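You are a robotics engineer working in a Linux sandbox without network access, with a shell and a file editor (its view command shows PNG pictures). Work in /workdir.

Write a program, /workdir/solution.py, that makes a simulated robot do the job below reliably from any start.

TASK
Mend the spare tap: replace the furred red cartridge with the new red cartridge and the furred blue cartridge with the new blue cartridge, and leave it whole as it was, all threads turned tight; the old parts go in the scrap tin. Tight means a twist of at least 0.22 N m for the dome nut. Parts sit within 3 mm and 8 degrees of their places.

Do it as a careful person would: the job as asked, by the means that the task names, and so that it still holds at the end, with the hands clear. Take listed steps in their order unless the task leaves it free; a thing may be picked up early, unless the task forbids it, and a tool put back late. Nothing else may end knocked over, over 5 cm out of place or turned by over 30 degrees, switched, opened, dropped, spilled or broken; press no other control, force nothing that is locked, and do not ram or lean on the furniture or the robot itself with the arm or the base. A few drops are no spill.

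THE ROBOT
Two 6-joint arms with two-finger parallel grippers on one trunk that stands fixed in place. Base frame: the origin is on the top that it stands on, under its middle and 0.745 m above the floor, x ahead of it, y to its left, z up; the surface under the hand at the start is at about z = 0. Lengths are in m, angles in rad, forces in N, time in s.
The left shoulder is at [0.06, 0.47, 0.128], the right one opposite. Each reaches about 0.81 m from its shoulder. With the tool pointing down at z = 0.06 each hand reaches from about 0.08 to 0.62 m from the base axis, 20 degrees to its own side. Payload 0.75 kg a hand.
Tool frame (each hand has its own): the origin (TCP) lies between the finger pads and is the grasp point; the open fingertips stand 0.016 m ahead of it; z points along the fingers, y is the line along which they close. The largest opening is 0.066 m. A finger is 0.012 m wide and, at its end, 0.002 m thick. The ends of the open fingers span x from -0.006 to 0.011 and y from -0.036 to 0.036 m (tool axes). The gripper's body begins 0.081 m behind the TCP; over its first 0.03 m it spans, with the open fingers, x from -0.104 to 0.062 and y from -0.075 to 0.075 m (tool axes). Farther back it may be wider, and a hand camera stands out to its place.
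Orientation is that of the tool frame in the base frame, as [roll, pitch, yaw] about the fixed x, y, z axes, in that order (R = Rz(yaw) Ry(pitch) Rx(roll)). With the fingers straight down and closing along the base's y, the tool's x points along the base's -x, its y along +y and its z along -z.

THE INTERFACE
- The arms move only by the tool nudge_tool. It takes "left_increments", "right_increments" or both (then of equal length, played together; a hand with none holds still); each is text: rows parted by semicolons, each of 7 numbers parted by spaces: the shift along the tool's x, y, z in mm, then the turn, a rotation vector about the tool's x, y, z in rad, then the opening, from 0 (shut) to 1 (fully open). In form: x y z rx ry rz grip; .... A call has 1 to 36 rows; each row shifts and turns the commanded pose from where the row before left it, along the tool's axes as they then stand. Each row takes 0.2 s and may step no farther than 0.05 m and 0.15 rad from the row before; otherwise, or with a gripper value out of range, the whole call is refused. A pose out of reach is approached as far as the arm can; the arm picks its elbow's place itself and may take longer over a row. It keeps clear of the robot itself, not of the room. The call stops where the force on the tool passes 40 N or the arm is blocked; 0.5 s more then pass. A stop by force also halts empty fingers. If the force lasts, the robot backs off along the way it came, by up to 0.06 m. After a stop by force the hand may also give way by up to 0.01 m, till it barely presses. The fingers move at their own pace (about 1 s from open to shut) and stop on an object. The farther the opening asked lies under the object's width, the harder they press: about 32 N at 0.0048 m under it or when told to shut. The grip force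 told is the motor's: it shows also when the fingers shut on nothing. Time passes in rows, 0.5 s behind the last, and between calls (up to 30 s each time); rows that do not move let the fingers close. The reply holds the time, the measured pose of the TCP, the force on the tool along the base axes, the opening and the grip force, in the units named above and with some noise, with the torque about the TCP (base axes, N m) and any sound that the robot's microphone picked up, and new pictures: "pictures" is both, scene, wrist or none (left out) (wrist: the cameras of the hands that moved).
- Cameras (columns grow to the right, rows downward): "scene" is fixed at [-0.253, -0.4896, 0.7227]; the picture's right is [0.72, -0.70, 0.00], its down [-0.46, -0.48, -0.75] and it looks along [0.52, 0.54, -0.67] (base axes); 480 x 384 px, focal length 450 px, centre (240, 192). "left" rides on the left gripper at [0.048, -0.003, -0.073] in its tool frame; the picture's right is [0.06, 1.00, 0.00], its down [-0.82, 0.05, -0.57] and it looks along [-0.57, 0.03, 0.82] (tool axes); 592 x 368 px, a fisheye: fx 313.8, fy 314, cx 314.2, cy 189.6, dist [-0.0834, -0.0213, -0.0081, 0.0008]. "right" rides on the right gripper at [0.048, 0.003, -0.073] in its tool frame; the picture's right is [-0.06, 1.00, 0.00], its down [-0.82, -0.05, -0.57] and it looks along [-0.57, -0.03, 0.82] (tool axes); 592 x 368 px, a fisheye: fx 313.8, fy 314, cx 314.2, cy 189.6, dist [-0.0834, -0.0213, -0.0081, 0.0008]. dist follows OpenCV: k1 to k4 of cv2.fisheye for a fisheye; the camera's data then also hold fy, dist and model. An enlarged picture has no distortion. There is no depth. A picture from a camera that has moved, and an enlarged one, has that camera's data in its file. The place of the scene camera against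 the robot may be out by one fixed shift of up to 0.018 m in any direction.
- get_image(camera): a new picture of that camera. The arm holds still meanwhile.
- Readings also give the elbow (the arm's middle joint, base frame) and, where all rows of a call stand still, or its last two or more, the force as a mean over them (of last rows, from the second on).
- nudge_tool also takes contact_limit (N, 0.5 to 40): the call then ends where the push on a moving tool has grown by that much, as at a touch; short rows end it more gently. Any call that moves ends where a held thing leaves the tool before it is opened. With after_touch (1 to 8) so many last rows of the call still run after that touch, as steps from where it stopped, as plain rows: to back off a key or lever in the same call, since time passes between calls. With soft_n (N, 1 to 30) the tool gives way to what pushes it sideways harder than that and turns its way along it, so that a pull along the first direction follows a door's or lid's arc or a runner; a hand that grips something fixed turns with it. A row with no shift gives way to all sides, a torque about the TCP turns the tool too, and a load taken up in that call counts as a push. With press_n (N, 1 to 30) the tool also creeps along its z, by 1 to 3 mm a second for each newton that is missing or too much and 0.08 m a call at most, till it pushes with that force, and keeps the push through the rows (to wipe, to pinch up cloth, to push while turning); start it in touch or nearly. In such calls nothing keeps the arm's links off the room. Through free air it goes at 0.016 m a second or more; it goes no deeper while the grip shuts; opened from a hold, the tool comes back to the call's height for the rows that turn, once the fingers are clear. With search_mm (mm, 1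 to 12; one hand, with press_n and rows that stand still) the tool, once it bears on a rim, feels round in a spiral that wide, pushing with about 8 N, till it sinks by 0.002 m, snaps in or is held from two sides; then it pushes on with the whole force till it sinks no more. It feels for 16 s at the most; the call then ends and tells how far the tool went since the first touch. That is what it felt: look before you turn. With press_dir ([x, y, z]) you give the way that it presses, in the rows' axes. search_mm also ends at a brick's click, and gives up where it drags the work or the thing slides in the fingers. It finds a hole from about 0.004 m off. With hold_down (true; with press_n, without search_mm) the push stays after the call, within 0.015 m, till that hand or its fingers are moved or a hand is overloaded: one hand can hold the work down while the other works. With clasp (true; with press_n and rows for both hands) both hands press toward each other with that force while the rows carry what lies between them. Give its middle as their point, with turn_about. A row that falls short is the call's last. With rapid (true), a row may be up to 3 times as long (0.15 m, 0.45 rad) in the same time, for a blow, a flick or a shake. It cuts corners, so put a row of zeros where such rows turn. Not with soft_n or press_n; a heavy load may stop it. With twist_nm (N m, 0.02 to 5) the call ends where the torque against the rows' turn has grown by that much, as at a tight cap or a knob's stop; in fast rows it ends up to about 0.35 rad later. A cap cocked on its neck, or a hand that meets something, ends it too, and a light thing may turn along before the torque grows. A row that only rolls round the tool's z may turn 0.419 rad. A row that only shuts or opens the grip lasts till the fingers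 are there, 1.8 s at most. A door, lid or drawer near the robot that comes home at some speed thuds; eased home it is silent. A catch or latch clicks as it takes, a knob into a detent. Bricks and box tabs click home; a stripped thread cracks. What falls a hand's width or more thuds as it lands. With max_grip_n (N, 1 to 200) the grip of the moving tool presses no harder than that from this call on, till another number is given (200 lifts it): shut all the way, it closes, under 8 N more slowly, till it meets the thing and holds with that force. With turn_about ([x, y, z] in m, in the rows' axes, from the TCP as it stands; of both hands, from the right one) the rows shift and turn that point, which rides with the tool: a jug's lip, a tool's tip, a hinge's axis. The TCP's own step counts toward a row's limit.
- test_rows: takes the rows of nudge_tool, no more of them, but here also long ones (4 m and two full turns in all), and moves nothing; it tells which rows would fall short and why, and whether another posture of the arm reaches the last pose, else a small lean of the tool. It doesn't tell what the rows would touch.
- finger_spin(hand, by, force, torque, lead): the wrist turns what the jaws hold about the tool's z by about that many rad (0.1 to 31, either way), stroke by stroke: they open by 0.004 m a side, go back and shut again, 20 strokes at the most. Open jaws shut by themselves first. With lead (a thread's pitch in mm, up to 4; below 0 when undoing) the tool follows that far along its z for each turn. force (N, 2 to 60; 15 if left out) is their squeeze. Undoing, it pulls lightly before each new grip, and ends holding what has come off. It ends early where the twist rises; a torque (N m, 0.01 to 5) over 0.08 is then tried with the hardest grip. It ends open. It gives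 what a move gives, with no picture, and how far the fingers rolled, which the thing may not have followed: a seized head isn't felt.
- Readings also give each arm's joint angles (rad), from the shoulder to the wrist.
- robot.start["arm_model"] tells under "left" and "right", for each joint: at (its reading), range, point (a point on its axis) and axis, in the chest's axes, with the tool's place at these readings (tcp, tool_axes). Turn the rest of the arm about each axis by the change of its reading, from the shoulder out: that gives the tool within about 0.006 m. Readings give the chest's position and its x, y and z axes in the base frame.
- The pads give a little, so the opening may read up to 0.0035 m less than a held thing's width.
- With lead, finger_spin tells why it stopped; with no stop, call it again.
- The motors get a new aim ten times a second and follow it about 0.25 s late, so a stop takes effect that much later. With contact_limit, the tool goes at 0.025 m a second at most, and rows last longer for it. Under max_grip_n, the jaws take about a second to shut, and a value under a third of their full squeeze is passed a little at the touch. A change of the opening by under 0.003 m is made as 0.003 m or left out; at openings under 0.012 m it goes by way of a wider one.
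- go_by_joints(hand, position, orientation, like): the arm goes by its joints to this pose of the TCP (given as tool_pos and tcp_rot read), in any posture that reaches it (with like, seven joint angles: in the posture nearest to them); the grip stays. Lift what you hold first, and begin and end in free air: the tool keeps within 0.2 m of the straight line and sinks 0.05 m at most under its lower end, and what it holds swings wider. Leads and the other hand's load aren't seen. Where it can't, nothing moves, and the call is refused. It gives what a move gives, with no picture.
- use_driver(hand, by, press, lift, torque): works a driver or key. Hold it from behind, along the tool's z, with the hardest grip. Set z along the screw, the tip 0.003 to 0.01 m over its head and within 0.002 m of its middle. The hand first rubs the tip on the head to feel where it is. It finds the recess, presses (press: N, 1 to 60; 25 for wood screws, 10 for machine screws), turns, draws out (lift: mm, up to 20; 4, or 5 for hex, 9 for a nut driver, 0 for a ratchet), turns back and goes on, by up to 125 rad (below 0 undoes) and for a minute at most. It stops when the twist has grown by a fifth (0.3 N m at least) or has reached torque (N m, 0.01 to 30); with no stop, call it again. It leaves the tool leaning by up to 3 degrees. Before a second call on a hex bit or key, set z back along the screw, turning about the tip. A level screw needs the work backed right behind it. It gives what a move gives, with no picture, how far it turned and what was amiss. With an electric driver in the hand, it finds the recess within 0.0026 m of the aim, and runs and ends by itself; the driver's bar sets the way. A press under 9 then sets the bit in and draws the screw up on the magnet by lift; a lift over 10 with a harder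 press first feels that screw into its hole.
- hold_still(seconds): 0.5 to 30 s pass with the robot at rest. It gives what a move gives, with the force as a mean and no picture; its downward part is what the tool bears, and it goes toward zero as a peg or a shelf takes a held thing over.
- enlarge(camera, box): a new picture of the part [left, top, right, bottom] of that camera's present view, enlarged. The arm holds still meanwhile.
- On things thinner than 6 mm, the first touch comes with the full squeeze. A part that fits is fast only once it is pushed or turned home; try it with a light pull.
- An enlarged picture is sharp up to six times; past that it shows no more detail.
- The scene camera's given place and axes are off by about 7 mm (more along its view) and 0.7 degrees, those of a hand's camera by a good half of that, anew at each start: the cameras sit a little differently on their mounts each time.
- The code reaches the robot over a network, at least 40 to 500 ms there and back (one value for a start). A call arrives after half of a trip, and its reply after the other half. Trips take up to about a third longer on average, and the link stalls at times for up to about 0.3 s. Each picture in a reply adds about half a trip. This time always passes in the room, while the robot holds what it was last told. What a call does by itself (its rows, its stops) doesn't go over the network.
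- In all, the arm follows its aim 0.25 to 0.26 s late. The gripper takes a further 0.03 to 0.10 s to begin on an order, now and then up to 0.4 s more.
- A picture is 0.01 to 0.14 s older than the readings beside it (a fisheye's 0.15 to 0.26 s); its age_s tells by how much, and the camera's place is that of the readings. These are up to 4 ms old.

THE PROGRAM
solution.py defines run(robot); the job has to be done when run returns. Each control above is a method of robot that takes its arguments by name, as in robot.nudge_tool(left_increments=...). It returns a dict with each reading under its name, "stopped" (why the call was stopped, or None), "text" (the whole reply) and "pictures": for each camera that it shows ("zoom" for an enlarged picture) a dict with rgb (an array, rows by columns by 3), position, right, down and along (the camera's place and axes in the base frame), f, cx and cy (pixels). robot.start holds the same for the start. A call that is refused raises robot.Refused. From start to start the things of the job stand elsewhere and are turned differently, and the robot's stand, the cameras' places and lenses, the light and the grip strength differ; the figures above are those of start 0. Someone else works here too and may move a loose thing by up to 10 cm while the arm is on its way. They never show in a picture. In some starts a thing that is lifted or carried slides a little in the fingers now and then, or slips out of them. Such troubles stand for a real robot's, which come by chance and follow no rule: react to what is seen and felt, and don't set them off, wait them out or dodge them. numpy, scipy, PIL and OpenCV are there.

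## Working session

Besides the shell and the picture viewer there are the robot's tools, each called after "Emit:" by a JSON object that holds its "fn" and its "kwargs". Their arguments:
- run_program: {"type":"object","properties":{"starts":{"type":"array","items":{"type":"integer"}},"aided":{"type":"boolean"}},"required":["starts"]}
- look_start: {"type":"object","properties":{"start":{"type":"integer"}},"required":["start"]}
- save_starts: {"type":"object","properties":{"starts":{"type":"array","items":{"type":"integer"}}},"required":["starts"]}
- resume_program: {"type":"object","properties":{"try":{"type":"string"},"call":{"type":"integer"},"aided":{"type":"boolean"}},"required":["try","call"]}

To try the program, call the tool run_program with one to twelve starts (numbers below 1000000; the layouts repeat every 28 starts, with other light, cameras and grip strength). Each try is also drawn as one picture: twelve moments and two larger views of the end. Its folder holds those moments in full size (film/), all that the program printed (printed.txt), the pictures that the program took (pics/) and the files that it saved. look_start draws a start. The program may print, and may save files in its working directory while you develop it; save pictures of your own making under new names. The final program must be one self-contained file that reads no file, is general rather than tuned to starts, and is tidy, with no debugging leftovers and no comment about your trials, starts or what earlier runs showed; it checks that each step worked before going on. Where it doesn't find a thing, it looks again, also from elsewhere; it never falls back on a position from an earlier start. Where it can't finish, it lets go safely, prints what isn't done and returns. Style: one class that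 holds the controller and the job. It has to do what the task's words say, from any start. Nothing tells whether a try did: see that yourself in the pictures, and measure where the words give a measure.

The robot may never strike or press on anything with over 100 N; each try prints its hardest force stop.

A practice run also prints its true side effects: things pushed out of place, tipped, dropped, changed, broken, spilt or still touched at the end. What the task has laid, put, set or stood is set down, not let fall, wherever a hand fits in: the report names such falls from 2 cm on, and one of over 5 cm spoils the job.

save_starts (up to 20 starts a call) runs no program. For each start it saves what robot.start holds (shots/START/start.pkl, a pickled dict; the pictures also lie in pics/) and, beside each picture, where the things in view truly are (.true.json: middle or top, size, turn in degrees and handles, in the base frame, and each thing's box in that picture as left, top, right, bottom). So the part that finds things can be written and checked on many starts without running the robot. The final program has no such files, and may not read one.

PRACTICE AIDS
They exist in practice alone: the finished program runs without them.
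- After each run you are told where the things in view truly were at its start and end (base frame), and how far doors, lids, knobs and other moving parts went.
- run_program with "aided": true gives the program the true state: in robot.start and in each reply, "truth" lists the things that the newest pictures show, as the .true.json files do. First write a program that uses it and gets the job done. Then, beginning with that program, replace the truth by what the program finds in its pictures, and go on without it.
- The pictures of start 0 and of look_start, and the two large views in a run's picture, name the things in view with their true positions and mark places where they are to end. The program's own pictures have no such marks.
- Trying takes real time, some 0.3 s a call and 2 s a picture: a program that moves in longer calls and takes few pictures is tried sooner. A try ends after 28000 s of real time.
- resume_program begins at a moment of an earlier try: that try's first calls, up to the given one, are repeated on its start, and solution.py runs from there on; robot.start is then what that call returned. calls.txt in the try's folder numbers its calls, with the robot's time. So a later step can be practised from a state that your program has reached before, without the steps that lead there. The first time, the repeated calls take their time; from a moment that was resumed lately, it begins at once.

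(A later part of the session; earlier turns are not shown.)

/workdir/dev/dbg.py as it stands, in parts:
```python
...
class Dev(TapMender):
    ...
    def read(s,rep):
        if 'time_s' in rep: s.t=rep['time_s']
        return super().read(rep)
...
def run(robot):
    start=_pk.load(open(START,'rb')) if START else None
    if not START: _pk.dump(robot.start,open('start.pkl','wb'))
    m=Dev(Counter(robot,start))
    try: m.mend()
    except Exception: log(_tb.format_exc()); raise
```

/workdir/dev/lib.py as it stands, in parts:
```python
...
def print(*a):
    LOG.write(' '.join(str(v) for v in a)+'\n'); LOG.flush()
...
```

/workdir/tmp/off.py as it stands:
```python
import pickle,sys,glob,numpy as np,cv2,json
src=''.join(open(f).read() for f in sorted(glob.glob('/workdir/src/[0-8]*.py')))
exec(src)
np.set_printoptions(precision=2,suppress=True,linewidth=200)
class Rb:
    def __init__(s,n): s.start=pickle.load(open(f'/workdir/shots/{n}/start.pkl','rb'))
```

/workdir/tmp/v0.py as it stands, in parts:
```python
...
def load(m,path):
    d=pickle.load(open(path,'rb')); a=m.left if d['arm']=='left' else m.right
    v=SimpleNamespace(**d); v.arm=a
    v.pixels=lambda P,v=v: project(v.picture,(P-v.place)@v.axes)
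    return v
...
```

```bash
cd /workdir && cat src/50_job.py src/90_run.py dev/dbg.py
```

```text
    # ------------------------------------------------------------------ working on a valve

    def seat(self, arm, part):
        """A part's pose on its valve."""
        return self.valve(arm, part.shape.seat), upright(180 if part.shape is CARTRIDGE else 0)

    def stroke_start(self, arm, way):
        """The tool's axes over the valve from which the wrist can roll a whole stroke that way (1 tightens)."""
        return downward(heading(self.valve(arm) - self.in_tap_frame(arm, arm.points[0])) + way * STROKE / 2)

    def come_over(self, arm, height, axes):
        self.travel(arm, self.valve(arm, height), axes)
        self.recheck_tap(arm)

    def grip_on_valve(self, arm, part, height, axes):
        """Takes hold of a part on the valve with open fingers that are round it or above it."""
        place = self.valve(arm, height)
        self.move(arm, (np.r_[place[:2], min(self.pose(arm)[0][2], height + 0.004)], axes), step=0.008)
        self.settle(arm, place, axes)
        self.shut_on(arm, part, part.shape.width)

    def roll(self, arm, angle, **options):
        """Rolls the wrist alone by so many degrees (above 0 tightens); returns why it was stopped, or None."""
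        path = arm.joints + np.outer(np.linspace(0, np.radians(angle), int(abs(angle) / 8.3) + 2)[1:], np.eye(6)[5])
        return self.follow(arm, path, touching=True, **options)

    def take_off(self, arm, part):
        """Frees the head, the nut or the cartridge from the valve and lifts it clear."""
        shape = part.shape
        height = shape.seat + shape.grip
        axes = self.stroke_start(arm, -1) if shape is NUT else downward(0)
        self.jaws(arm, shape.opening)
        self.come_over(arm, 0.175, axes)
        self.grip_on_valve(arm, part, height, axes)
        if shape is NUT:
            self.unscrew(arm, part)
        gripped = self.pose(arm)
        clear = (BOSS_Z if shape is CARTRIDGE else SPINDLE_Z) + shape.grip + 0.008
        if self.drive(arm, self.valve(arm, clear), gripped[1], limit=45) > 0.002:
            raise Trouble(f"the {part.name} does not come off")
        self.rest()
        if arm.gap < shape.width - 0.002:
            raise Trouble(f"the fingers slid off the {part.name}")
        seat = self.seat(arm, part)
        grip = shape.grip * UP, seat[1].T @ downward(heading(-gripped[1][:, 0]))
        lift = 0 if shape is NUT else gripped[0][2] - height
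        self.hold(arm, part, compose(self.pose(arm), invert(raised(grip, lift))), grip)

    def unscrew(self, arm, nut):
        """Turns the gripped nut back, stroke by stroke, until a light pull lifts it."""
        for stroke in range(1, 8):
            self.check(arm, self.roll(arm, -STROKE))
            place, axes = self.pose(arm)
            if stroke >= 4 and self.drive(arm, self.valve(arm, place[2] + 0.008), axes, limit=6) < 0.002:
                return
            self.jaws(arm, NUT.opening)
            height = NUT.seat + NUT.grip + min(stroke * STROKE / 360, 3) * PITCH
            self.grip_on_valve(arm, nut, height, self.stroke_start(arm, -1))
        raise Trouble(f"the {nut.name} does not come loose")

    def put_on(self, arm, part):
        """Fits a part to the valve; one that an earlier attempt left there comes off first."""
        shape = part.shape
        if part.state == "fitted":
            self.take_off(arm, part)
        self.take(arm, part, self.bring(arm, part))
        seat, rim = self.seat(arm, part), BOSS_Z if shape is CARTRIDGE else SPINDLE_Z
        if shape is NUT:
            seat = seat[0], self.stroke_start(arm, 1) @ part.pose[1]
        place, axes = compose(seat, invert(part.pose))
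        self.come_over(arm, place[2] + rim - shape.seat + 0.025, axes)
        if shape is not NUT:
            self.look_in_hand(arm)
        tool = compose(seat, invert(part.pose))
        above = raised(tool, rim - shape.seat + 0.008)
        self.move(arm, raised(above, 0.002), step=0.008)
        self.settle(arm, *above, within=0.0004, point=part.pose[0])
        if shape is CARTRIDGE:
            self.lower_cartridge(arm, tool)
        elif shape is NUT:
            self.screw_on(arm, tool)
        else:
            self.press_on(arm, raised(tool, rim - shape.seat - 0.003))
        self.rise(arm, 0.175 - self.pose(arm)[0][2])

    def lower_cartridge(self, arm, tool):
        short = self.drive(arm, *raised(tool, -0.008), limit=8)
        if abs(short - 0.008) > 0.0035:
            raise Trouble(f"the {arm.load.name} stopped {(short - 0.008) * 1000:.0f} mm off its seat")
        self.let_go(arm, "fitted")

    def screw_on(self, arm, tool):
        """Lowers the nut onto its thread, runs it down and turns it tight."""
        nut, thread = arm.load, 3 * PITCH
        # A nut that catches on the cartridge's shoulder is centred by the next grips and then sinks.
        if self.drive(arm, *tool, limit=4) > thread + 0.014:
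            raise Trouble(f"the {nut.name} does not go over the cartridge")
        self.let_go(arm, "fitted")
        turned = 0.0
        while turned < 7 * 360:
            height = NUT.seat + NUT.grip + max(thread - turned / 360 * PITCH, 0)
            self.grip_on_valve(arm, nut, height, self.stroke_start(arm, 1))
            self.check(arm, self.push(arm, *self.pose(arm), -3))
            start, tight = arm.joints[5], False
            while not tight and np.degrees(arm.joints[5] - start) < STROKE - 10:
                stopped = self.roll(arm, STROKE - np.degrees(arm.joints[5] - start), twist_nm=0.2,
                                    slow=1 + (turned > 800))
                if stopped and "torque" not in stopped:
                    self.check(arm, stopped)
                tight = stopped and self.tighten(arm)
            turned += np.degrees(arm.joints[5] - start)
            self.ease(arm)
            self.jaws(arm, NUT.opening)
            if tight and turned < 2 * 360:
                raise Trouble(f"the {nut.name} jammed after {turned / 360:.1f} turns")
            if tight:
                return
        raise Trouble(f"the {nut.name} does not get tight")

    def tighten(self, arm):
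        """Twists on in small steps; tells whether the torque of a tight nut was reached."""
        for _ in range(10):
            self.check(arm, self.send(arm, [np.radians(0.6) * np.eye(6)[5]] + [np.zeros(6)] * 2))
            if arm.moment[2] > TIGHT:
                return True
        return False

    def press_on(self, arm, tool):
        """Starts the head on the spindle, lets it find its way down, and presses it home by its cap."""
        head = arm.load
        if self.drive(arm, *tool, limit=4, stride=0.002) > 0.007:
            raise Trouble(f"the {head.name} does not come down on its spindle")
        self.let_go(arm, "fitted")
        self.move(arm, (self.valve(arm, 0.18), tool[1]), step=0.01)
        self.jaws(arm, 0)
        home = self.valve(arm, CAP_Z) - tool[1] @ FINGERTIP, tool[1]
        self.settle(arm, *raised(home, 0.024))
        self.heard.clear()
        if self.drive(arm, *raised(home, 0.002), limit=22, stride=0.004) > 0.002:
            raise Trouble(f"the {head.name} does not slide down its spindle")
        for forces in (range(4, 60, 4), (12, 28), (12, 36), (12, 44)):
            for force in forces:
                if "snap" in self.heard or self.push(arm, *self.pose(arm), -force, slow=3):
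                    break
            self.ease(arm)
        if "snap" not in self.heard:
            raise Trouble(f"the {head.name} did not snap home")

    # ------------------------------------------------------------------ the job

    def remove(self, arm, part):
        """Gets a part off the valve; the head and the nut wait on the board."""
        if part.state == "fitted":
            self.take_off(arm, part)
        if not part.furred:
            self.bring(arm, part)

    def scrap(self, part):
        """Stands an old cartridge in the tin, which the left arm reaches."""
        arm = self.left
        if arm.load is not part:
            self.take(arm, part, self.bring(arm, part))
        views = []
        for yaw in (-90, 0):
            self.travel(arm, *self.within_reach(arm, self.furniture["tin"][0] + upright(yaw) @ [-0.03, 0, 0.23],
                                                downward(yaw)))
            views.append(self.look(arm))
        self.find_tin(views)
        middle, axes, _, _ = self.furniture["tin"]
        x, y, yaws = lattice((-0.035, 0, 0.035), (-0.015, 0.015), range(0, 360, 45)).T
        poses = middle + np.c_[x, y, np.full_like(x, TIN_FLOOR)] @ axes.T, turn(np.radians(yaws)[:, None] * UP)
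        tools = compose(poses, invert(part.pose))
        costs = self.awkwardness(arm, *tools, part.shape.opening, ["tin"], 0.05)
        costs += np.exp(-self.room(arm, *poses, part.shape.corners, 0, ["tin"]) / 0.02).sum(1)
        best = self.best_pose(arm, *tools, costs)
        if best is None:
            raise Trouble("the scrap tin is out of reach")
        self.put_down(arm, (poses[0][best], poses[1][best]), "scrapped")

    def recover(self):
        """After a failed step: notes a part that has left the fingers, and takes the hands up."""
        self.rest()
        for arm in self.arms:
            if arm.aside:
                continue
            if arm.load and arm.gap < arm.width - 0.004:
                arm.load.state, arm.load.sure, arm.load = "lost", False, None
            self.ease(arm)
            if not arm.load:
                self.jaws(arm, max(min(arm.gap + 0.03, NUT.opening), arm.gap + 0.012))
            height = 0.2 - self.pose(arm)[0][2]
            if height > 0:
                self.rise(arm, height)

    def persist(self, step, *things):
        """Does a step, and begins it again from how things then are whenever it fails."""
        for self.attempt in range(ATTEMPTS):
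            try:
                if self.attempt:
                    self.recover()
                return step(*things)
            except Trouble:
                if self.attempt == ATTEMPTS - 1:
                    raise

    def add_part(self, name, shape, colour, state, furred=False):
        self.parts.append(SimpleNamespace(name=name, shape=shape, colour=colour, state=state, furred=furred,
                                          pose=None, sure=False))
        return self.parts[-1]

    def take_stock(self):
        """Finds what stands about the tap in the views that the arms were calibrated on."""
        views = self.left.views + self.right.views
        self.find_leaflet(views)
        self.find_tin(views)
        for part in self.parts:
            poses = self.candidates(part, views) if part.state == "lost" else []
            if poses:
                part.pose, part.state = poses[0], "loose"

    def mend(self):
        steps = [("finding the tap", self.find_tap),
                 *[(f"calibrating the {arm.name} arm", self.calibrate, arm) for arm in self.arms],
                 ("finding the things", self.take_stock)]
        for arm, water in ((self.left, "hot"), (self.right, "cold")):
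            head = self.add_part(f"{water} tap head", HEAD, arm.colour, "fitted")
            nut = self.add_part(f"{water} dome nut", NUT, arm.colour, "fitted")
            old = self.add_part(f"furred {arm.colour} cartridge", CARTRIDGE, arm.colour, "fitted", furred=True)
            new = self.add_part(f"new {arm.colour} cartridge", CARTRIDGE, arm.colour, "lost")
            steps += [(f"fetching the {new.name}", self.bring, arm, new),
                      *[(f"taking off the {part.name}", self.remove, arm, part) for part in (head, nut, old)],
                      (f"scrapping the {old.name}", self.scrap, old),
                      *[(f"fitting the {part.name}", self.put_on, arm, part) for part in (new, nut, head)]]
        self.work_through(steps)

    def work_through(self, steps):
        for number, (_, step, *things) in enumerate(steps):
            try:
                self.persist(step, *things)
            except Trouble as trouble:
                print(f"Stopped because {trouble}. Not done:", ", ".join(step[0] for step in steps[number:]) + ".")
                break
        self.withdraw()

    def withdraw(self):
        """Sets down whatever is still held and takes both hands out of the way."""
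        for arm in self.arms:
            try:
                self.recover()
                if arm.load:
                    self.park(arm, arm)
                self.step_aside(arm)
            except Trouble as trouble:
                print(f"The {arm.name} hand could not be cleared away: {trouble}.")


def run(robot):
    TapMender(robot).mend()


import pickle as _pk, time as _time, traceback as _tb, copy as _copy
np.set_printoptions(precision=3, suppress=True, linewidth=200)
LOG=open('log.txt','w')
def log(*a):
    LOG.write(' '.join(str(v) for v in a)+'\n'); LOG.flush()
def _overlay(v,shape,pose):
    img=np.ascontiguousarray(v.picture['rgb'][:,:,::-1])
    px=v.pixels(shape.points@pose[1].T+pose[0])
    for sp in shape.spans: cv2.polylines(img,[cv2.convexHull(np.rint(px[sp]*16).astype(np.int32))],True,(0,255,255),1,cv2.LINE_AA,4)
    return img
def fmt(pose):
    p,A=pose; return f"{np.round(p*1000,1)} yaw={heading(A[:,0]):.1f} z={np.round(A[:,2]*57.3,1)}"
class Counter:
    def __init__(s,robot,start=None): s.r=robot; s.n=0; s.start=start or robot.start; s.Refused=robot.Refused
    def __getattr__(s,k):
        f=getattr(s.r,k)
        def g(**kw):
            s.n+=1; rep=f(**kw); s.last=rep
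            if rep.get('truth'): s.truth=rep['truth']
            ex=[l for l in rep['text'].split('\n') if l.startswith(('heard','stopped'))]
            if ex: log('        | call',s.n,*[e[:70] for e in ex],repr(rep.get('heard')))
            return rep
        return g
class Dev(TapMender):
    t=0; shots=0; O=None; evid=()
    def read(s,rep):
        if 'time_s' in rep: s.t=rep['time_s']
        return super().read(rep)
    def say(s,*a): log(f"[{s.robot.n} t={s.t:.0f}]",*a)
    def show(s,a,tag=''):
        p,R=s.pose(a); e=np.degrees(Rotation.from_matrix(R@np.diag([-1.,1,-1])).as_euler('xyz'))
        s.say(f"{tag:10s} {a.name[0]} p={np.round(p*1000,1)} e={np.round(e,1)} F={a.force} Mz={a.moment[2]} gap={a.gap*1000:.1f} gf={a.squeeze}")
    def true(s,name):
        T=getattr(s.robot,'truth',None)
        if not T: return
        if s.O is None:
            s.O=np.array([t for t in s.robot.start['truth'] if t['name']=='green work board'][0]['centre'])*[1,1,0]+[.03,0,0]
        for x in T:
            if x['name']==name or ('dome' in name and 'dome' in x['name']): log('        T',x['name'],np.round((np.array(x['centre'])-s.O)*1000),'yaw',wrap(x['yaw']-90),'tilt',x.get('tilt'))
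    def close_up(s,arm,part,pose,radius=0.05):
        r=super().close_up(arm,part,pose,radius); s.evid=list(s.evid)+[r]; return r
    def picture(s,tag,part,pose):
        for v,sg in s.evid:
            s.shots+=1; name=f"v{s.shots:02d}_{tag}"
            cv2.imwrite(name+'.jpg',_overlay(v,part.shape,pose))
            _pk.dump(dict(picture=v.picture,place=v.place,axes=v.axes,tool=v.tool,tool_axes=v.tool_axes,gap=v.gap,joints=v.joints,arm=v.arm.name,white=v.arm.white,pose=pose,name=part.name),open(name+'.pkl','wb'))
        if s.evid:
            s.say('  seen',tag,s.shots,part.name,'mid',np.round((pose[0]+pose[1]@part.shape.middle)*1000,1),fmt(pose),'agree',[round(float(x),2) for x in s.agreement(s.evid,part.shape,pose)]); s.true(part.name)
        s.evid=()
    def inspect(s,part):
        s.evid=(); r=super().inspect(part); s.picture('insp',part,part.pose); return r
    def look_in_hand(s,arm):
        s.evid=(); b=arm.load.pose; r=super().look_in_hand(arm); s.say('  in hand',fmt(b),'->',fmt(arm.load.pose)); s.picture('hand',arm.load,compose(s.pose(arm),arm.load.pose)); return r
    def refine(s,evidence,shape,pose,*a,**k):
        r=super().refine(evidence,shape,pose,*a,**k)
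        if getattr(s,'taking',None):
            part=s.taking; s.taking=None; s.say('  moved by',np.round((r[0]-pose[0])*1000,1)); s.picture('take',part,r)
        return r
    def take(s,arm,part,grip):
        s.evid=(); s.say('take',arm.name,part.name,fmt(compose(part.pose,grip))); s.taking=part
        try: return super().take(arm,part,grip)
        finally: s.taking=None
    def put_down(s,arm,pose,state='loose'):
        part=arm.load; s.say('put_down',arm.name,part.name,fmt(pose)); super().put_down(arm,pose,state); s.say('  put',fmt(part.pose))
    def shut_on(s,arm,part,*a):
        try: super().shut_on(arm,part,*a)
        finally: s.show(arm,'  shut')
    def drive(s,arm,place,axes,limit,**k):
        s.trace=[]; z0=s.pose(arm)[0]
        try: r=super().drive(arm,place,axes,limit,**k)
        finally: s.say('  drive',np.round(z0*1000,1),'to',np.round(place*1000,1),' '.join(s.trace)); s.trace=None
        s.show(arm,f'  short {r*1000:.1f}'); return r
    def push(s,arm,place,axes,force,slow=4):
        r=super().push(arm,place,axes,force,slow)
        if getattr(s,'trace',None) is None and force<-3.5: s.show(arm,f'  press {force}')
        if getattr(s,'trace',None) is not None: p=s.pose(arm)[0]; s.trace.append(f"{abs(force):.0f}:{p[2]*1000:.1f}({np.linalg.norm((p-place)[:2])*1000:.1f},{arm.force[2]:.0f})")
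        return r
    def settle(s,arm,place,axes,*a,**k):
        n=s.robot.n; r=super().settle(arm,place,axes,*a,**k)
        if s.robot.n-n>7 or r>.002: s.say(f'  settle {s.robot.n-n} calls miss {r*1000:.2f}')
        return r
    def roll(s,arm,angle,**k):
        r=super().roll(arm,angle,**k); s.show(arm,f'  roll {angle:.0f}'); return r
    def tighten(s,arm):
        n=s.robot.n; r=super().tighten(arm); s.show(arm,f'  tighten {r} {s.robot.n-n}'); return r
    def recheck_tap(s,arm):
        b=arm.errors.copy(); super().recheck_tap(arm); d=arm.errors-b; s.say('  tap moved',np.round(d[12:14]*1000,1),round(np.degrees(d[15]),2))
    def calibrate(s,a):
        super().calibrate(a); s.say(a.name,np.round(np.degrees(a.errors[:6]),1),np.round(a.errors[6:9]*1000,1),'play',np.round(np.degrees(a.play)*100),'fingers',s.fing)
        _pk.dump(dict(errors=a.errors,expected=a.expected,white=a.white,views=[(v.picture,v.joints,v.gap) for v in a.views]),open(a.name+'.pkl','wb'))
    def fit_errors(s,arm,outlines,*a,**k):
        TapMender.fit_errors(arm,outlines,*a,**k)
        if len(outlines)>1: s.fing=[int(o.agreeing) for o in outlines[:2]]
    def candidates(s,part,views):
        r=super().candidates(part,views); s.say('candidates',part.name,[fmt(p) for p in r]); return r
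    def find_tin(s,views):
        super().find_tin(views); s.true('scrap tin')
    def match_flat(s,*a):
        r=super().match_flat(*a); s.say('flat',fmt(r[:2]),round(r[2],2)); return r
    def audit(s,arm,tag):
        if not s.robot.start.get('truth'): return
        s.rest(); s.robot.get_image(camera=arm.name); s.robot.n; part=arm.load; pose=compose(s.pose(arm),part.pose); mid=pose[0]+pose[1]@part.shape.middle
        s.true('nothing')
        c=[x for x in s.robot.truth if x['name']==part.name or 'dome' in x['name'] and 'dome' in part.name]
        if not c: s.say('  AUDIT',tag,part.name,'not in view, gap',arm.gap); return
        x=min(c,key=lambda x:np.linalg.norm(np.array(x['centre'])-s.O-mid)); d=(np.array(x['centre'])-s.O-mid)@s.pose(arm)[1]*1000
        s.say('  AUDIT' if np.linalg.norm(d)>3.5 or abs(x.get('tilt',0)-np.degrees(np.arccos(min(pose[1][2,2],1))))>2.5 else '  audit',tag,part.name,np.round(d,1),'tilt',x.get('tilt'),round(np.degrees(np.arccos(min(pose[1][2,2],1)))),'gap',arm.gap)
    def cross(s,arm,place,axes):
        super().cross(arm,place,axes)
        if arm.load: s.audit(arm,'carried')
    def come_over(s,arm,*a):
        super().come_over(arm,*a)
        if arm.load and arm.load.shape is NUT:
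            b=arm.load.pose; s.look_in_hand(arm); arm.load.pose=b
    def recover(s):
        s.say('recover'); super().recover()
    def persist(s,step,*things):
        def wrapped(*t):
            try: return step(*t)
            except Trouble as e:
                s.say('TROUBLE',e); print('trouble at',s.robot.n,step.__name__,str(e)[:110]); s.evid=(); raise
        return super().persist(wrapped,*things)
    def work_through(s,steps):
        first=0
        if RESUME:
            first,n,arms,parts,s.furniture,s.O=_pk.load(open(RESUME,'rb'))
            for p,d in zip(s.parts,parts): p.__dict__.update(d)
            for a,d in zip(s.arms,arms): a.__dict__.update(d); a.load=next((p for p in s.parts if p.name==d['load']),None)
            s.robot.n=n; s.rest()
        def marked(k,name,step):
            def go(*t):
                if k not in s.done:
                    s.done.add(k); s.say('=====',k,name,f'cpu {_time.process_time():.0f}')
                    _pk.dump((k,s.robot.n,[{**{f:getattr(a,f) for f in ('errors','expected','play','slack','grip','white','aside','width')},'load':a.load and a.load.name} for a in s.arms],
                        [{f:getattr(p,f) for f in ('pose','state','sure')} for p in s.parts],s.furniture,s.O),open(f'step{k}.pkl','wb'))
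                return step(*t)
            go.__name__=f'{k} {name}'; return go
        s.done=set()
        super().work_through([(name,marked(k,name,step),*t) for k,(name,step,*t) in enumerate(steps)][first:LAST])
RESUME=None; LAST=None; START=None
def run(robot):
    start=_pk.load(open(START,'rb')) if START else None
    if not START: _pk.dump(robot.start,open('start.pkl','wb'))
    m=Dev(Counter(robot,start))
    try: m.mend()
    except Exception: log(_tb.format_exc()); raise
```

```bash
cd /workdir && grep -n "=====" runs/029_start30/log.txt; awk '/===== 5 /,/===== 6 /' runs/029_start30/log.txt | cut -c1-260 | head -40; echo ......; awk '/===== 10 /,0' runs/029_start30/log.txt | cut -c1-260 | head -70
```

```text
1:[0 t=0] ===== 0 finding the tap cpu 1
2:[0 t=0] ===== 1 calibrating the left arm cpu 1
4:[34 t=62] ===== 2 calibrating the right arm cpu 4
6:[68 t=126] ===== 3 finding the things cpu 7
12:[68 t=126] ===== 4 fetching the new red cartridge cpu 27
30:[109 t=234] ===== 5 taking off the hot tap head cpu 33
41:[148 t=307] ===== 6 taking off the hot dome nut cpu 34
60:[227 t=484] ===== 7 taking off the furred red cartridge cpu 35
65:[251 t=523] ===== 8 scrapping the furred red cartridge cpu 35
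78:[276 t=563] ===== 9 fitting the new red cartridge cpu 36
91:[314 t=625] ===== 10 fitting the hot dome nut cpu 37
[109 t=234] ===== 5 taking off the hot tap head cpu 33
[113 t=245]   tap moved [-0.8 -0. ] 0.0
[118 t=254]   shut     l p=[ -0.4  90.  126.7] e=[-0.2  0.1 -0.3] F=[ 2.  -4.8 -0.4] Mz=0.0 gap=53.5 gf=30.1
        | call 119 heard: pop 'pop'
[133 t=280]   drive [ -0.4  90.  126.7] to [  0.   90.  152.5] 0:126.8(0.5,-8) 2:127.8(0.8,-5) 2:127.8(0.8,-8) 4:129.1(0.8,-13) 4:129.1(0.8,-15) 6:129.8(0.7,-20) 8:130.3(0.7,-13) 11:130.6(0.7,-20) 14:133.1(0.0,-20) 14:134.1(0.4,-22) 14:135.1(0.4,-21) 17:136.4(
[133 t=280]   short -8.7 l p=[  0.3  88.4 161.4] e=[-2.3 -0.8 -0.4] F=[  6.8 -13.1   1.5] Mz=0.01 gap=53.5 gf=29.9
[134 t=281] put_down left hot tap head [ 40. 345.   0.] yaw=-90.1 z=[ 0.   0.  57.3]
[137 t=289]   audit carried hot tap head [-0.  -0.5 -0.1] tilt 1 1 gap 0.0535
[146 t=305]   drive [ 40.  345.4  26.1] to [ 40.  345.    7.7] 0:23.3(1.8,5) 0:19.9(2.3,5) 0:18.6(2.5,15) 0:18.5(2.5,16) 2:18.1(2.5,16) 4:17.7(2.7,18)
[146 t=305]   short 10.0 l p=[ 42.1 343.4  17.7] e=[  0.2  -0.3 -90.9] F=[-11.9   5.3   9.2] Mz=0.02 gap=53.0 gf=28.9
[148 t=307]   put [ 42.2 343.3   0. ] yaw=-90.6 z=[-0.   0.  57.3]
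[148 t=307] ===== 6 taking off the hot dome nut cpu 34
......
[314 t=625] ===== 10 fitting the hot dome nut cpu 37
[314 t=625] take left hot dome nut [-138.4  269.4   27.5] yaw=150.3 z=[ -0.   -0.  -57.3]
[318 t=630]   moved by [ 2.1 -0.2  0. ]
[318 t=630]   seen take 10 hot dome nut mid [-136.4  269.2   26.5] [-136.4  269.2    9. ] yaw=-89.7 z=[ 0.   0.  57.3] agree [0.23]
        T dome nut [-139.  269.   27.] yaw -152.0 tilt 0
        T dome nut [  0. -90.  86.] yaw -180.0 tilt 0
[318 t=630] TROUBLE the hot dome nut is not where it was
[318 t=630] recover
[329 t=653]   seen insp 12 hot dome nut mid [-136.8  269.6   27.5] [-136.8  269.6   10. ] yaw=2.1 z=[ 0.   0.  57.3] agree [0.24, 0.55]
        T dome nut [-139.  269.   27.] yaw -152.0 tilt 0
        T dome nut [  0. -90.  86.] yaw -180.0 tilt 0
[356 t=708] candidates hot dome nut ['[-116.5  422.2    0.7] yaw=0.3 z=[ 0.   0.  57.3]', '[-139.2  271.3    8.3] yaw=7.0 z=[ 0.   0.  57.3]', '[-114.9 -455.4   11.3] yaw=10.3 z=[ 0.   0.  57.3]', '[-118.4 -414.9   10.8] yaw=7.7 z=[ 0.   0.  57.3]']
[365 t=742]   seen insp 14 hot dome nut mid [-117.6  436.6   11.7] [-117.6  436.6   -5.8] yaw=0.6 z=[ 0.   0.  57.3] agree [0.33, 0.52]
        T dome nut [-139.  269.   27.] yaw -152.0 tilt 0
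        T dome nut [  0. -90.  86.] yaw -180.0 tilt 0
[365 t=742] TROUBLE the hot dome nut cannot be picked up where it is
[365 t=742] recover
[369 t=750] TROUBLE the hot dome nut cannot be picked up where it is
[369 t=750] recover
[372 t=754] TROUBLE the hot dome nut cannot be picked up where it is
[372 t=754] recover
[375 t=758] TROUBLE the hot dome nut cannot be picked up where it is
[375 t=758] recover
[379 t=768] recover
```

```bash
cd /workdir && tail -45 runs/029_start37/log.txt | cut -c1-260; echo; echo ......; tail -50 runs/029_start43/log.txt | cut -c1-260
```

```text
[34 t=59] left [ 0.  -0.3  0.3 -2.  -1.9 -0.5] [ 0.4 -0.6 -1.1] play [17. 94. 64. 18. 11. 11.] fingers [88, 88]
[34 t=59] ===== 2 calibrating the right arm cpu 4
[68 t=119] right [ 0.  -0.2  0.2 -1.9  0.   1.7] [-0.4  6.1  3.8] play [ 12. 117.  40.  25.  23.  10.] fingers [88, 83]
[68 t=119] ===== 3 finding the things cpu 7
[68 t=119] flat [175.8  49.1   0. ] yaw=-2.0 z=[ 0.   0.  57.3] 0.87
[68 t=119] flat [ -1.5 226.3   0. ] yaw=1.0 z=[ 0.   0.  57.3] 0.9
        T scrap tin [ -0. 228.  21.] yaw -180.0 tilt 0
[68 t=119] candidates new red cartridge ['[ -97.  -200.8   10.3] yaw=-101.7 z=[ 0.   0.  57.3]']
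[68 t=119] candidates new blue cartridge ['[ 149.7 -173.    14.5] yaw=77.6 z=[ 55.1 -13.2  -8.7]']
[68 t=119] ===== 4 fetching the new red cartridge cpu 25
[75 t=155]   seen insp 2 new red cartridge mid [ -97.1 -203.2   39.2] [ -96.8 -201.2    8.4] yaw=-98.6 z=[ 0.   0.  57.3] agree [0.77, 0.81]
        T new red cartridge [ -97. -202.   40.] yaw -101.0 tilt 0
[75 t=155] take right new red cartridge [ -96.8 -201.2   67.6] yaw=171.4 z=[ 14.7  -2.2 -55.3]
[80 t=170]   moved by [0.3 0.4 0. ]
[80 t=170]   seen take 3 new red cartridge mid [ -96.9 -202.8   39.2] [ -96.5 -200.9    8.4] yaw=-101.2 z=[ 0.   0.  57.3] agree [0.78]
        T new red cartridge [ -97. -202.   40.] yaw -101.0 tilt 0
[86 t=180]   shut     r p=[ -96.6 -200.6   66.5] e=[ -0.5 -15.1 -10.8] F=[-2.1 -2.8  5.3] Mz=-0.08 gap=6.8 gf=33.0
[87 t=181] put_down right new red cartridge [-142.   135.3    9. ] yaw=-8.6 z=[ 0.   0.  57.3]
[90 t=188]   audit carried new red cartridge [-0.8 -0.2  0.9] tilt 2 1 gap 0.0068
[92 t=190]   in hand [14.9 -0.  56.1] yaw=-90.0 z=[-14.8   0.  -55.3] -> [15.2 -0.  55.9] yaw=-90.3 z=[-15.5  -0.1 -55.2]
[92 t=190]   seen hand 4 new red cartridge mid [-138.2  135.1   69.9] [-140.2  134.3   39. ] yaw=-8.4 z=[-0.1  2.  57.3] agree [0.72]
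        T new red cartridge [-138.  136.   69.] yaw -9.0 tilt 2
[100 t=203]   drive [-143.   134.6   74.7] to [-142.2  134.9   54.9] 0:71.4(0.5,-5) 0:71.8(1.8,2) 2:67.5(0.8,1) 0:67.3(1.1,11) 2:67.3(1.0,5) 4:67.3(0.8,12)
[100 t=203]   short 12.3 r p=[-142.5  135.6   67.4] e=[ -0.1 -16.3  81.1] F=[ 2.5 13.1  8.5] Mz=0.05 gap=6.8 gf=32.9
[102 t=207]   put [-142.2  136.6    9. ] yaw=-8.6 z=[-0.  -0.  57.3]
[110 t=225]   seen insp 6 new red cartridge mid [-139.6  138.5   39.5] [-141.5  138.9    8.7] yaw=-11.2 z=[ 0.   0.  57.3] agree [0.8, 0.72]
        T new red cartridge [-140.  137.   40.] yaw -9.0 tilt 0
[110 t=225] ===== 5 taking off the hot tap head cpu 30
[114 t=236]   tap moved [-0.4  0.4] -0.05
[123 t=250]   settle 8 calls miss 0.92
[124 t=252]   shut     l p=[  0.1  89.7 123.5] e=[0.  0.1 0.3] F=[-2.8  3.5 -0.4] Mz=0.05 gap=52.6 gf=32.6
        | call 125 heard: pop 'pop'
[141 t=280]   drive [  0.1  89.7 123.5] to [  0.   90.  152.5] 0:124.5(0.1,-17) 2:124.8(0.3,-23) 4:124.8(0.3,-22) 6:124.9(0.3,-22) 8:126.4(0.2,-15) 8:126.4(0.0,-22) 11:128.4(0.2,-21) 11:130.3(0.5,-23) 11:131.3(0.8,-23) 11:132.4(1.0,-25) 11:132.4(1.0,-23) 14:13
[141 t=280]   short -16.2 l p=[  2.5  85.1 168.7] e=[-3.2 -1.9  0.3] F=[ 0.   0.6 -6.2] Mz=-0.01 gap=52.9 gf=32.6
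[142 t=282] TROUBLE there is no room for the hot tap head
[142 t=282] recover
[145 t=286] TROUBLE there is no room for the hot tap head
[145 t=286] recover
[148 t=290] TROUBLE there is no room for the hot tap head
[148 t=290] recover
[150 t=293] TROUBLE there is no room for the hot tap head
[150 t=293] recover
[152 t=296] TROUBLE there is no room for the hot tap head
[152 t=296] recover
[154 t=300] recover

......
[363 t=708]   seen hand 11 hot dome nut mid [  0.3  95.6 164.7] [  0.4  95.7 147.2] yaw=28.4 z=[-0.2 -0.2 57.3] agree [-0.16]
        T dome nut [  1.  85. 169.] yaw -33.0 tilt 0
        T dome nut [  1. -91.  86.] yaw -180.0 tilt 0
[394 t=760]   drive [ -0.4  90.2 151.4] to [ 0.  90.4 87.6] 0:149.9(1.3,5) 0:148.0(0.5,3) 0:147.1(0.9,3) 2:143.5(0.4,4) 0:143.2(0.9,0) 2:139.4(0.8,6) 0:136.3(1.3,-0) 0:135.0(0.7,2) 0:134.2(0.9,-4) 2:128.9(0.9,-2) 0:125.1(0.4,3) 0:123.0(1.3,2) 0:122.0(1.3,2) 0:
[394 t=760]   short 13.0 l p=[ -0.3  89.2 100.6] e=[-0.3  0.5 88.5] F=[ 1.9 -7.   9. ] Mz=0.07 gap=46.0 gf=31.8
[400 t=769]   shut     l p=[ 0.3 89.7 92.7] e=[-0.   0.1 88.8] F=[-0.9  2.2 -1.9] Mz=0.03 gap=46.0 gf=31.7
[403 t=780]   roll 300 l p=[ 0.8 90.2 91.6] e=[ -0.1   0.1 149.3] F=[ 1.1 -4.6  1.2] Mz=0.06 gap=46.0 gf=31.4
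[410 t=796]   shut     l p=[ 0.2 89.5 91.2] e=[-0.3 -0.3 89. ] F=[ 2.7 -3.9 -0.1] Mz=0.01 gap=46.0 gf=31.6
[413 t=807]   roll 300 l p=[ 1.3 89.9 89.9] e=[ -0.2   0.1 149.6] F=[-2.1  3.   0.3] Mz=0.02 gap=46.0 gf=31.9
[423 t=828]   shut     l p=[ 0.4 91.6 88. ] e=[-0.3 -0.2 89.2] F=[-5.9 11.4  0. ] Mz=-0.01 gap=46.2 gf=32.0
[426 t=840]   roll 300 l p=[-0.8 90.9 87.2] e=[ -0.2  -0.1 149.7] F=[ 2.8 -1.3  5. ] Mz=0.05 gap=46.0 gf=32.0
[433 t=857]   shut     l p=[ 0.1 89.7 88.8] e=[-0.   0.5 89. ] F=[ 11.4 -18.1   1.1] Mz=-0.03 gap=46.0 gf=31.7
        | call 436 stopped in row 17 (left hand): the torque grew by the amount asked; th None
[436 t=872]   roll 300 l p=[ 0.3 91.3 88.1] e=[   0.2   -0.2 -121.2] F=[ 4.9 -7.4  3. ] Mz=-0.34 gap=46.0 gf=32.3
[445 t=884]   tighten True 9 l p=[ 0.4 91.5 88. ] e=[   0.1   -0.3 -122.8] F=[-5.6  8.2  0.2] Mz=0.51 gap=46.0 gf=32.1
[448 t=888] ===== 11 fitting the hot tap head cpu 36
[448 t=888] take left hot tap head [-138.1  267.5   28.5] yaw=-0.3 z=[  0.   -0.  -57.3]
[452 t=894]   moved by [-1.8  0.4  0. ]
[452 t=894]   seen take 12 hot tap head mid [-139.9  267.9   25. ] [-139.9  267.9    9. ] yaw=-1.1 z=[-0.   0.  57.3] agree [0.49]
        T hot tap head [-140.  264.   25.] yaw 179.0 tilt 0
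[457 t=903]   shut     l p=[-139.9  268.1   28. ] e=[  0.1  -0.3 178.7] F=[ 2.  -2.9  9.7] Mz=0.02 gap=53.6 gf=32.0
[461 t=909]   audit carried hot tap head [1.  2.2 0.7] tilt 1 1 gap 0.0534
[463 t=911]   tap moved [0.1 0.8] -0.08
[465 t=912]   in hand [ 0. -0. 19.] yaw=-0.0 z=[ -0.    0.  -57.3] -> [ 1.   0.2 18.5] yaw=-0.0 z=[ -0.   -0.  -57.3]
[465 t=912]   seen hand 13 hot tap head mid [  4.7  90.2 178.2] [  4.8  90.  162.2] yaw=0.3 z=[-0.6  0.8 57.3] agree [0.37]
        T hot tap head [  5.  89. 177.] yaw -179.0 tilt 1
[476 t=930]   settle 10 calls miss 0.30
[485 t=946]   drive [ -0.7  90.  151. ] to [ -1.   90.2 140.5] 0:148.7(0.9,1) 0:146.1(1.1,-5) 0:145.1(0.3,4) 0:143.6(1.0,4) 0:141.5(1.1,7) 0:140.9(1.9,1) 0:140.9(1.8,-6) 2:139.3(2.0,5)
[485 t=946]   short -1.2 l p=[ -3.   89.9 139.3] e=[  0.1  -0.3 179.9] F=[-1.2  2.7  0.2] Mz=-0.06 gap=52.9 gf=29.9
[501 t=972]   drive [ -5.3  90.4 178.7] to [ -4.6  90.  156.5] 0:172.9(1.5,-7) 0:168.5(2.5,10) 0:168.5(0.6,1) 2:166.8(3.1,4) 2:165.9(3.0,8) 4:163.1(2.8,8) 4:160.5(3.3,12) 4:156.5(3.0,16)
[501 t=972]   short 0.0 l p=[ -1.9  90.9 156.6] e=[   0.2    0.7 -179.6] F=[  8.8 -12.5  14.5] Mz=0.05 gap=0.0 gf=23.7
[502 t=973]   press -4 l p=[ -1.8  90.9 156.4] e=[   0.5    0.9 -179.5] F=[  7.4 -11.5  14.7] Mz=-0.02 gap=0.0 gf=23.8
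[503 t=975]   press -8 l p=[ -1.9  91.1 156.3] e=[   0.8    0.9 -179.4] F=[ 2.9 -3.  15.1] Mz=-0.03 gap=0.0 gf=23.3
[504 t=976]   press -12 l p=[ -2.   91.2 156. ] e=[   0.9    1.  -179.4] F=[  7.3 -15.1  25.6] Mz=-0.01 gap=0.0 gf=23.4
        | call 505 heard: snap 'snap'
[505 t=978]   press -16 l p=[ -2.   91.2 155. ] e=[   1.1    1.  -179.4] F=[ 10.1 -17.8  29.9] Mz=-0.04 gap=0.0 gf=23.1
[510 t=984] ===== 12 fetching the new blue cartridge cpu 37
[518 t=1008]   seen insp 15 new blue cartridge mid [ 141.5 -167.    11.5] [ 110.6 -167.1   13.7] yaw=-88.3 z=[57.2  3.1 -1.6] agree [0.75, 0.9]
        T new blue cartridge [ 142. -169.   11.] yaw 3.0 tilt 90
[518 t=1008] TROUBLE the new blue cartridge cannot be picked up where it is
[518 t=1008] recover
[522 t=1018] TROUBLE the new blue cartridge cannot be picked up where it is
[522 t=1018] recover
[526 t=1024] TROUBLE the new blue cartridge cannot be picked up where it is
[526 t=1024] recover
[529 t=1030] TROUBLE the new blue cartridge cannot be picked up where it is
[529 t=1030] recover
[532 t=1036] TROUBLE the new blue cartridge cannot be picked up where it is
[532 t=1036] recover
[536 t=1043] recover
```

```bash
cd /workdir && ls runs/029_start30 | head -60; cat tmp/mont.py; python3 tmp/mont.py tmp/m1.png 3 420 runs/029_start30/v10_take.jpg runs/029_start30/v11_insp.jpg runs/029_start30/v12_insp.jpg runs/029_start30/v13_insp.jpg runs/029_start30/v14_insp.jpg; grep -h "seen take.*dome nut\|seen insp.*dome nut" runs/02[6-9]*/log.txt | sed 's/.*agree//' | tr '\n' ' '
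```

```text
calls.txt
film
film.png
left.pkl
log.txt
pics
printed.txt
right.pkl
solution.py
start.pkl
step0.pkl
step1.pkl
step10.pkl
step2.pkl
step3.pkl
step4.pkl
step5.pkl
step6.pkl
step7.pkl
step8.pkl
step9.pkl
v01_insp.jpg
v01_insp.pkl
v02_insp.jpg
v02_insp.pkl
v03_take.jpg
v03_take.pkl
v04_hand.jpg
v04_hand.pkl
v05_insp.jpg
v05_insp.pkl
v06_insp.jpg
v06_insp.pkl
v07_hand.jpg
v07_hand.pkl
v08_take.jpg
v08_take.pkl
v09_hand.jpg
v09_hand.pkl
v10_take.jpg
v10_take.pkl
v11_insp.jpg
v11_insp.pkl
v12_insp.jpg
v12_insp.pkl
v13_insp.jpg
v13_insp.pkl
v14_insp.jpg
v14_insp.pkl
import sys,cv2,numpy as np
# usage: mont.py out cols height files...
out,cols,h=sys.argv[1],int(sys.argv[2]),int(sys.argv[3])
ims=[]
for f in sys.argv[4:]:
    im=cv2.imread(f)
    if im is None: print('missing',f); continue
    s=h/im.shape[0]; im=cv2.resize(im,(int(im.shape[1]*s),h),interpolation=cv2.INTER_AREA if s<1 else cv2.INTER_CUBIC)
    cv2.putText(im,f.split('/')[-1][:-4],(3,13),cv2.FONT_HERSHEY_SIMPLEX,0.45,(0,255,255),1)
    ims.append(im)
w=max(i.shape[1] for i in ims)
ims=[np.pad(i,((0,0),(0,w-i.shape[1]),(0,0))) for i in ims]
while len(ims)%cols: ims.append(np.zeros_like(ims[0]))
cv2.imwrite(out,np.vstack([np.hstack(ims[i:i+cols]) for i in range(0,len(ims),cols)]))
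 [0.65]  [0.62]  [0.58]  [0.45]  [0.56]  [0.7]  [0.64]  [0.47]  [0.63]  [0.32]  [0.73]  [0.23]  [0.24, 0.55]  [0.33, 0.52]  [0.55]  [0.48]  [0.46]  [0.69]  [0.51]  [0.56]  [0.54]  [0.58]  [0.34] 
```

View /workdir/tmp/m1.png

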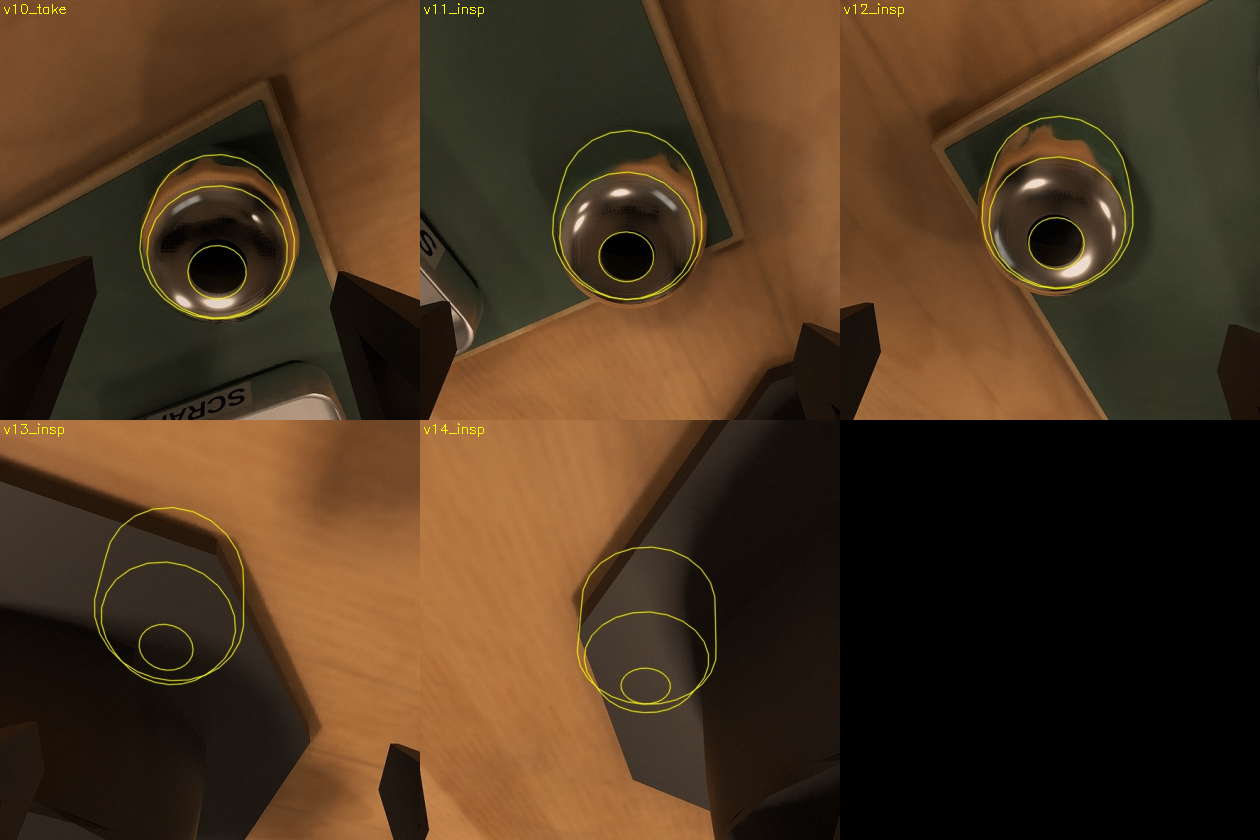

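```bash
cd /workdir && cat tmp/v0.py; cat > tmp/n1.py <<'E'
import pickle,glob,sys,cv2,numpy as np
exec(open('/workdir/tmp/v0.py').read()) if False else None
fs=[]
for f in sorted(glob.glob('runs/02[5-9]*/v*.pkl')):
    d=pickle.load(open(f,'rb'))
    if 'nut' in d['name']: fs.append((f,d))
print(len(fs))
tk=[f[:-4]+'.jpg' for f,d in fs if 'hand' not in f]; hd=[f[:-4]+'.jpg' for f,d in fs if 'hand' in f]
print(len(tk),len(hd))
import subprocess
subprocess.run(['python3','tmp/mont.py','tmp/m1.png','7','220']+tk)
subprocess.run(['python3','tmp/mont.py','tmp/m2.png','5','300']+hd)
E
python3 tmp/n1.py
```

```text
exec(open('/workdir/tmp/off.py').read())
def load(m,path):
    d=pickle.load(open(path,'rb')); a=m.left if d['arm']=='left' else m.right
    v=SimpleNamespace(**d); v.arm=a
    v.pixels=lambda P,v=v: project(v.picture,(P-v.place)@v.axes)
    return v
def setup(run,n):
    m=TapMender(Rb(n if n<28 else n%28))
    st=pickle.load(open(f'{run}/state.pkl','rb'))
    for a,d in zip(m.arms,st):
        a.__dict__.update(d); a.views=[load(m,f'{run}/{a.name}{k}.pkl') for k in range(7)]
        m.balance(a)
    return m
def overlay(v,shape,place,axes,img=None):
    img=np.ascontiguousarray(v.picture['rgb'][:,:,::-1]) if img is None else img
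    px=v.pixels(shape.points@axes.T+place)
    for sp in shape.spans: cv2.polylines(img,[cv2.convexHull(np.rint(px[sp]*16).astype(np.int32))],True,(0,255,255),1,cv2.LINE_AA,4)
    return img
def sheet(ims,cols,h,name='tmp/m.png'):
    ims=[cv2.resize(i,(int(i.shape[1]*h/i.shape[0]),h),interpolation=cv2.INTER_AREA) for i in ims]
    w=max(i.shape[1] for i in ims); ims=[np.pad(i,((0,0),(0,w-i.shape[1]),(0,0))) for i in ims]
    while len(ims)%cols: ims.append(np.zeros_like(ims[0]))
    cv2.imwrite('/workdir/'+name,np.vstack([np.hstack(ims[i:i+cols]) for i in range(0,len(ims),cols)]))
def grey(s): return cv2.cvtColor(((s+1)*127).astype(np.uint8),cv2.COLOR_GRAY2BGR)
36
25 11
```

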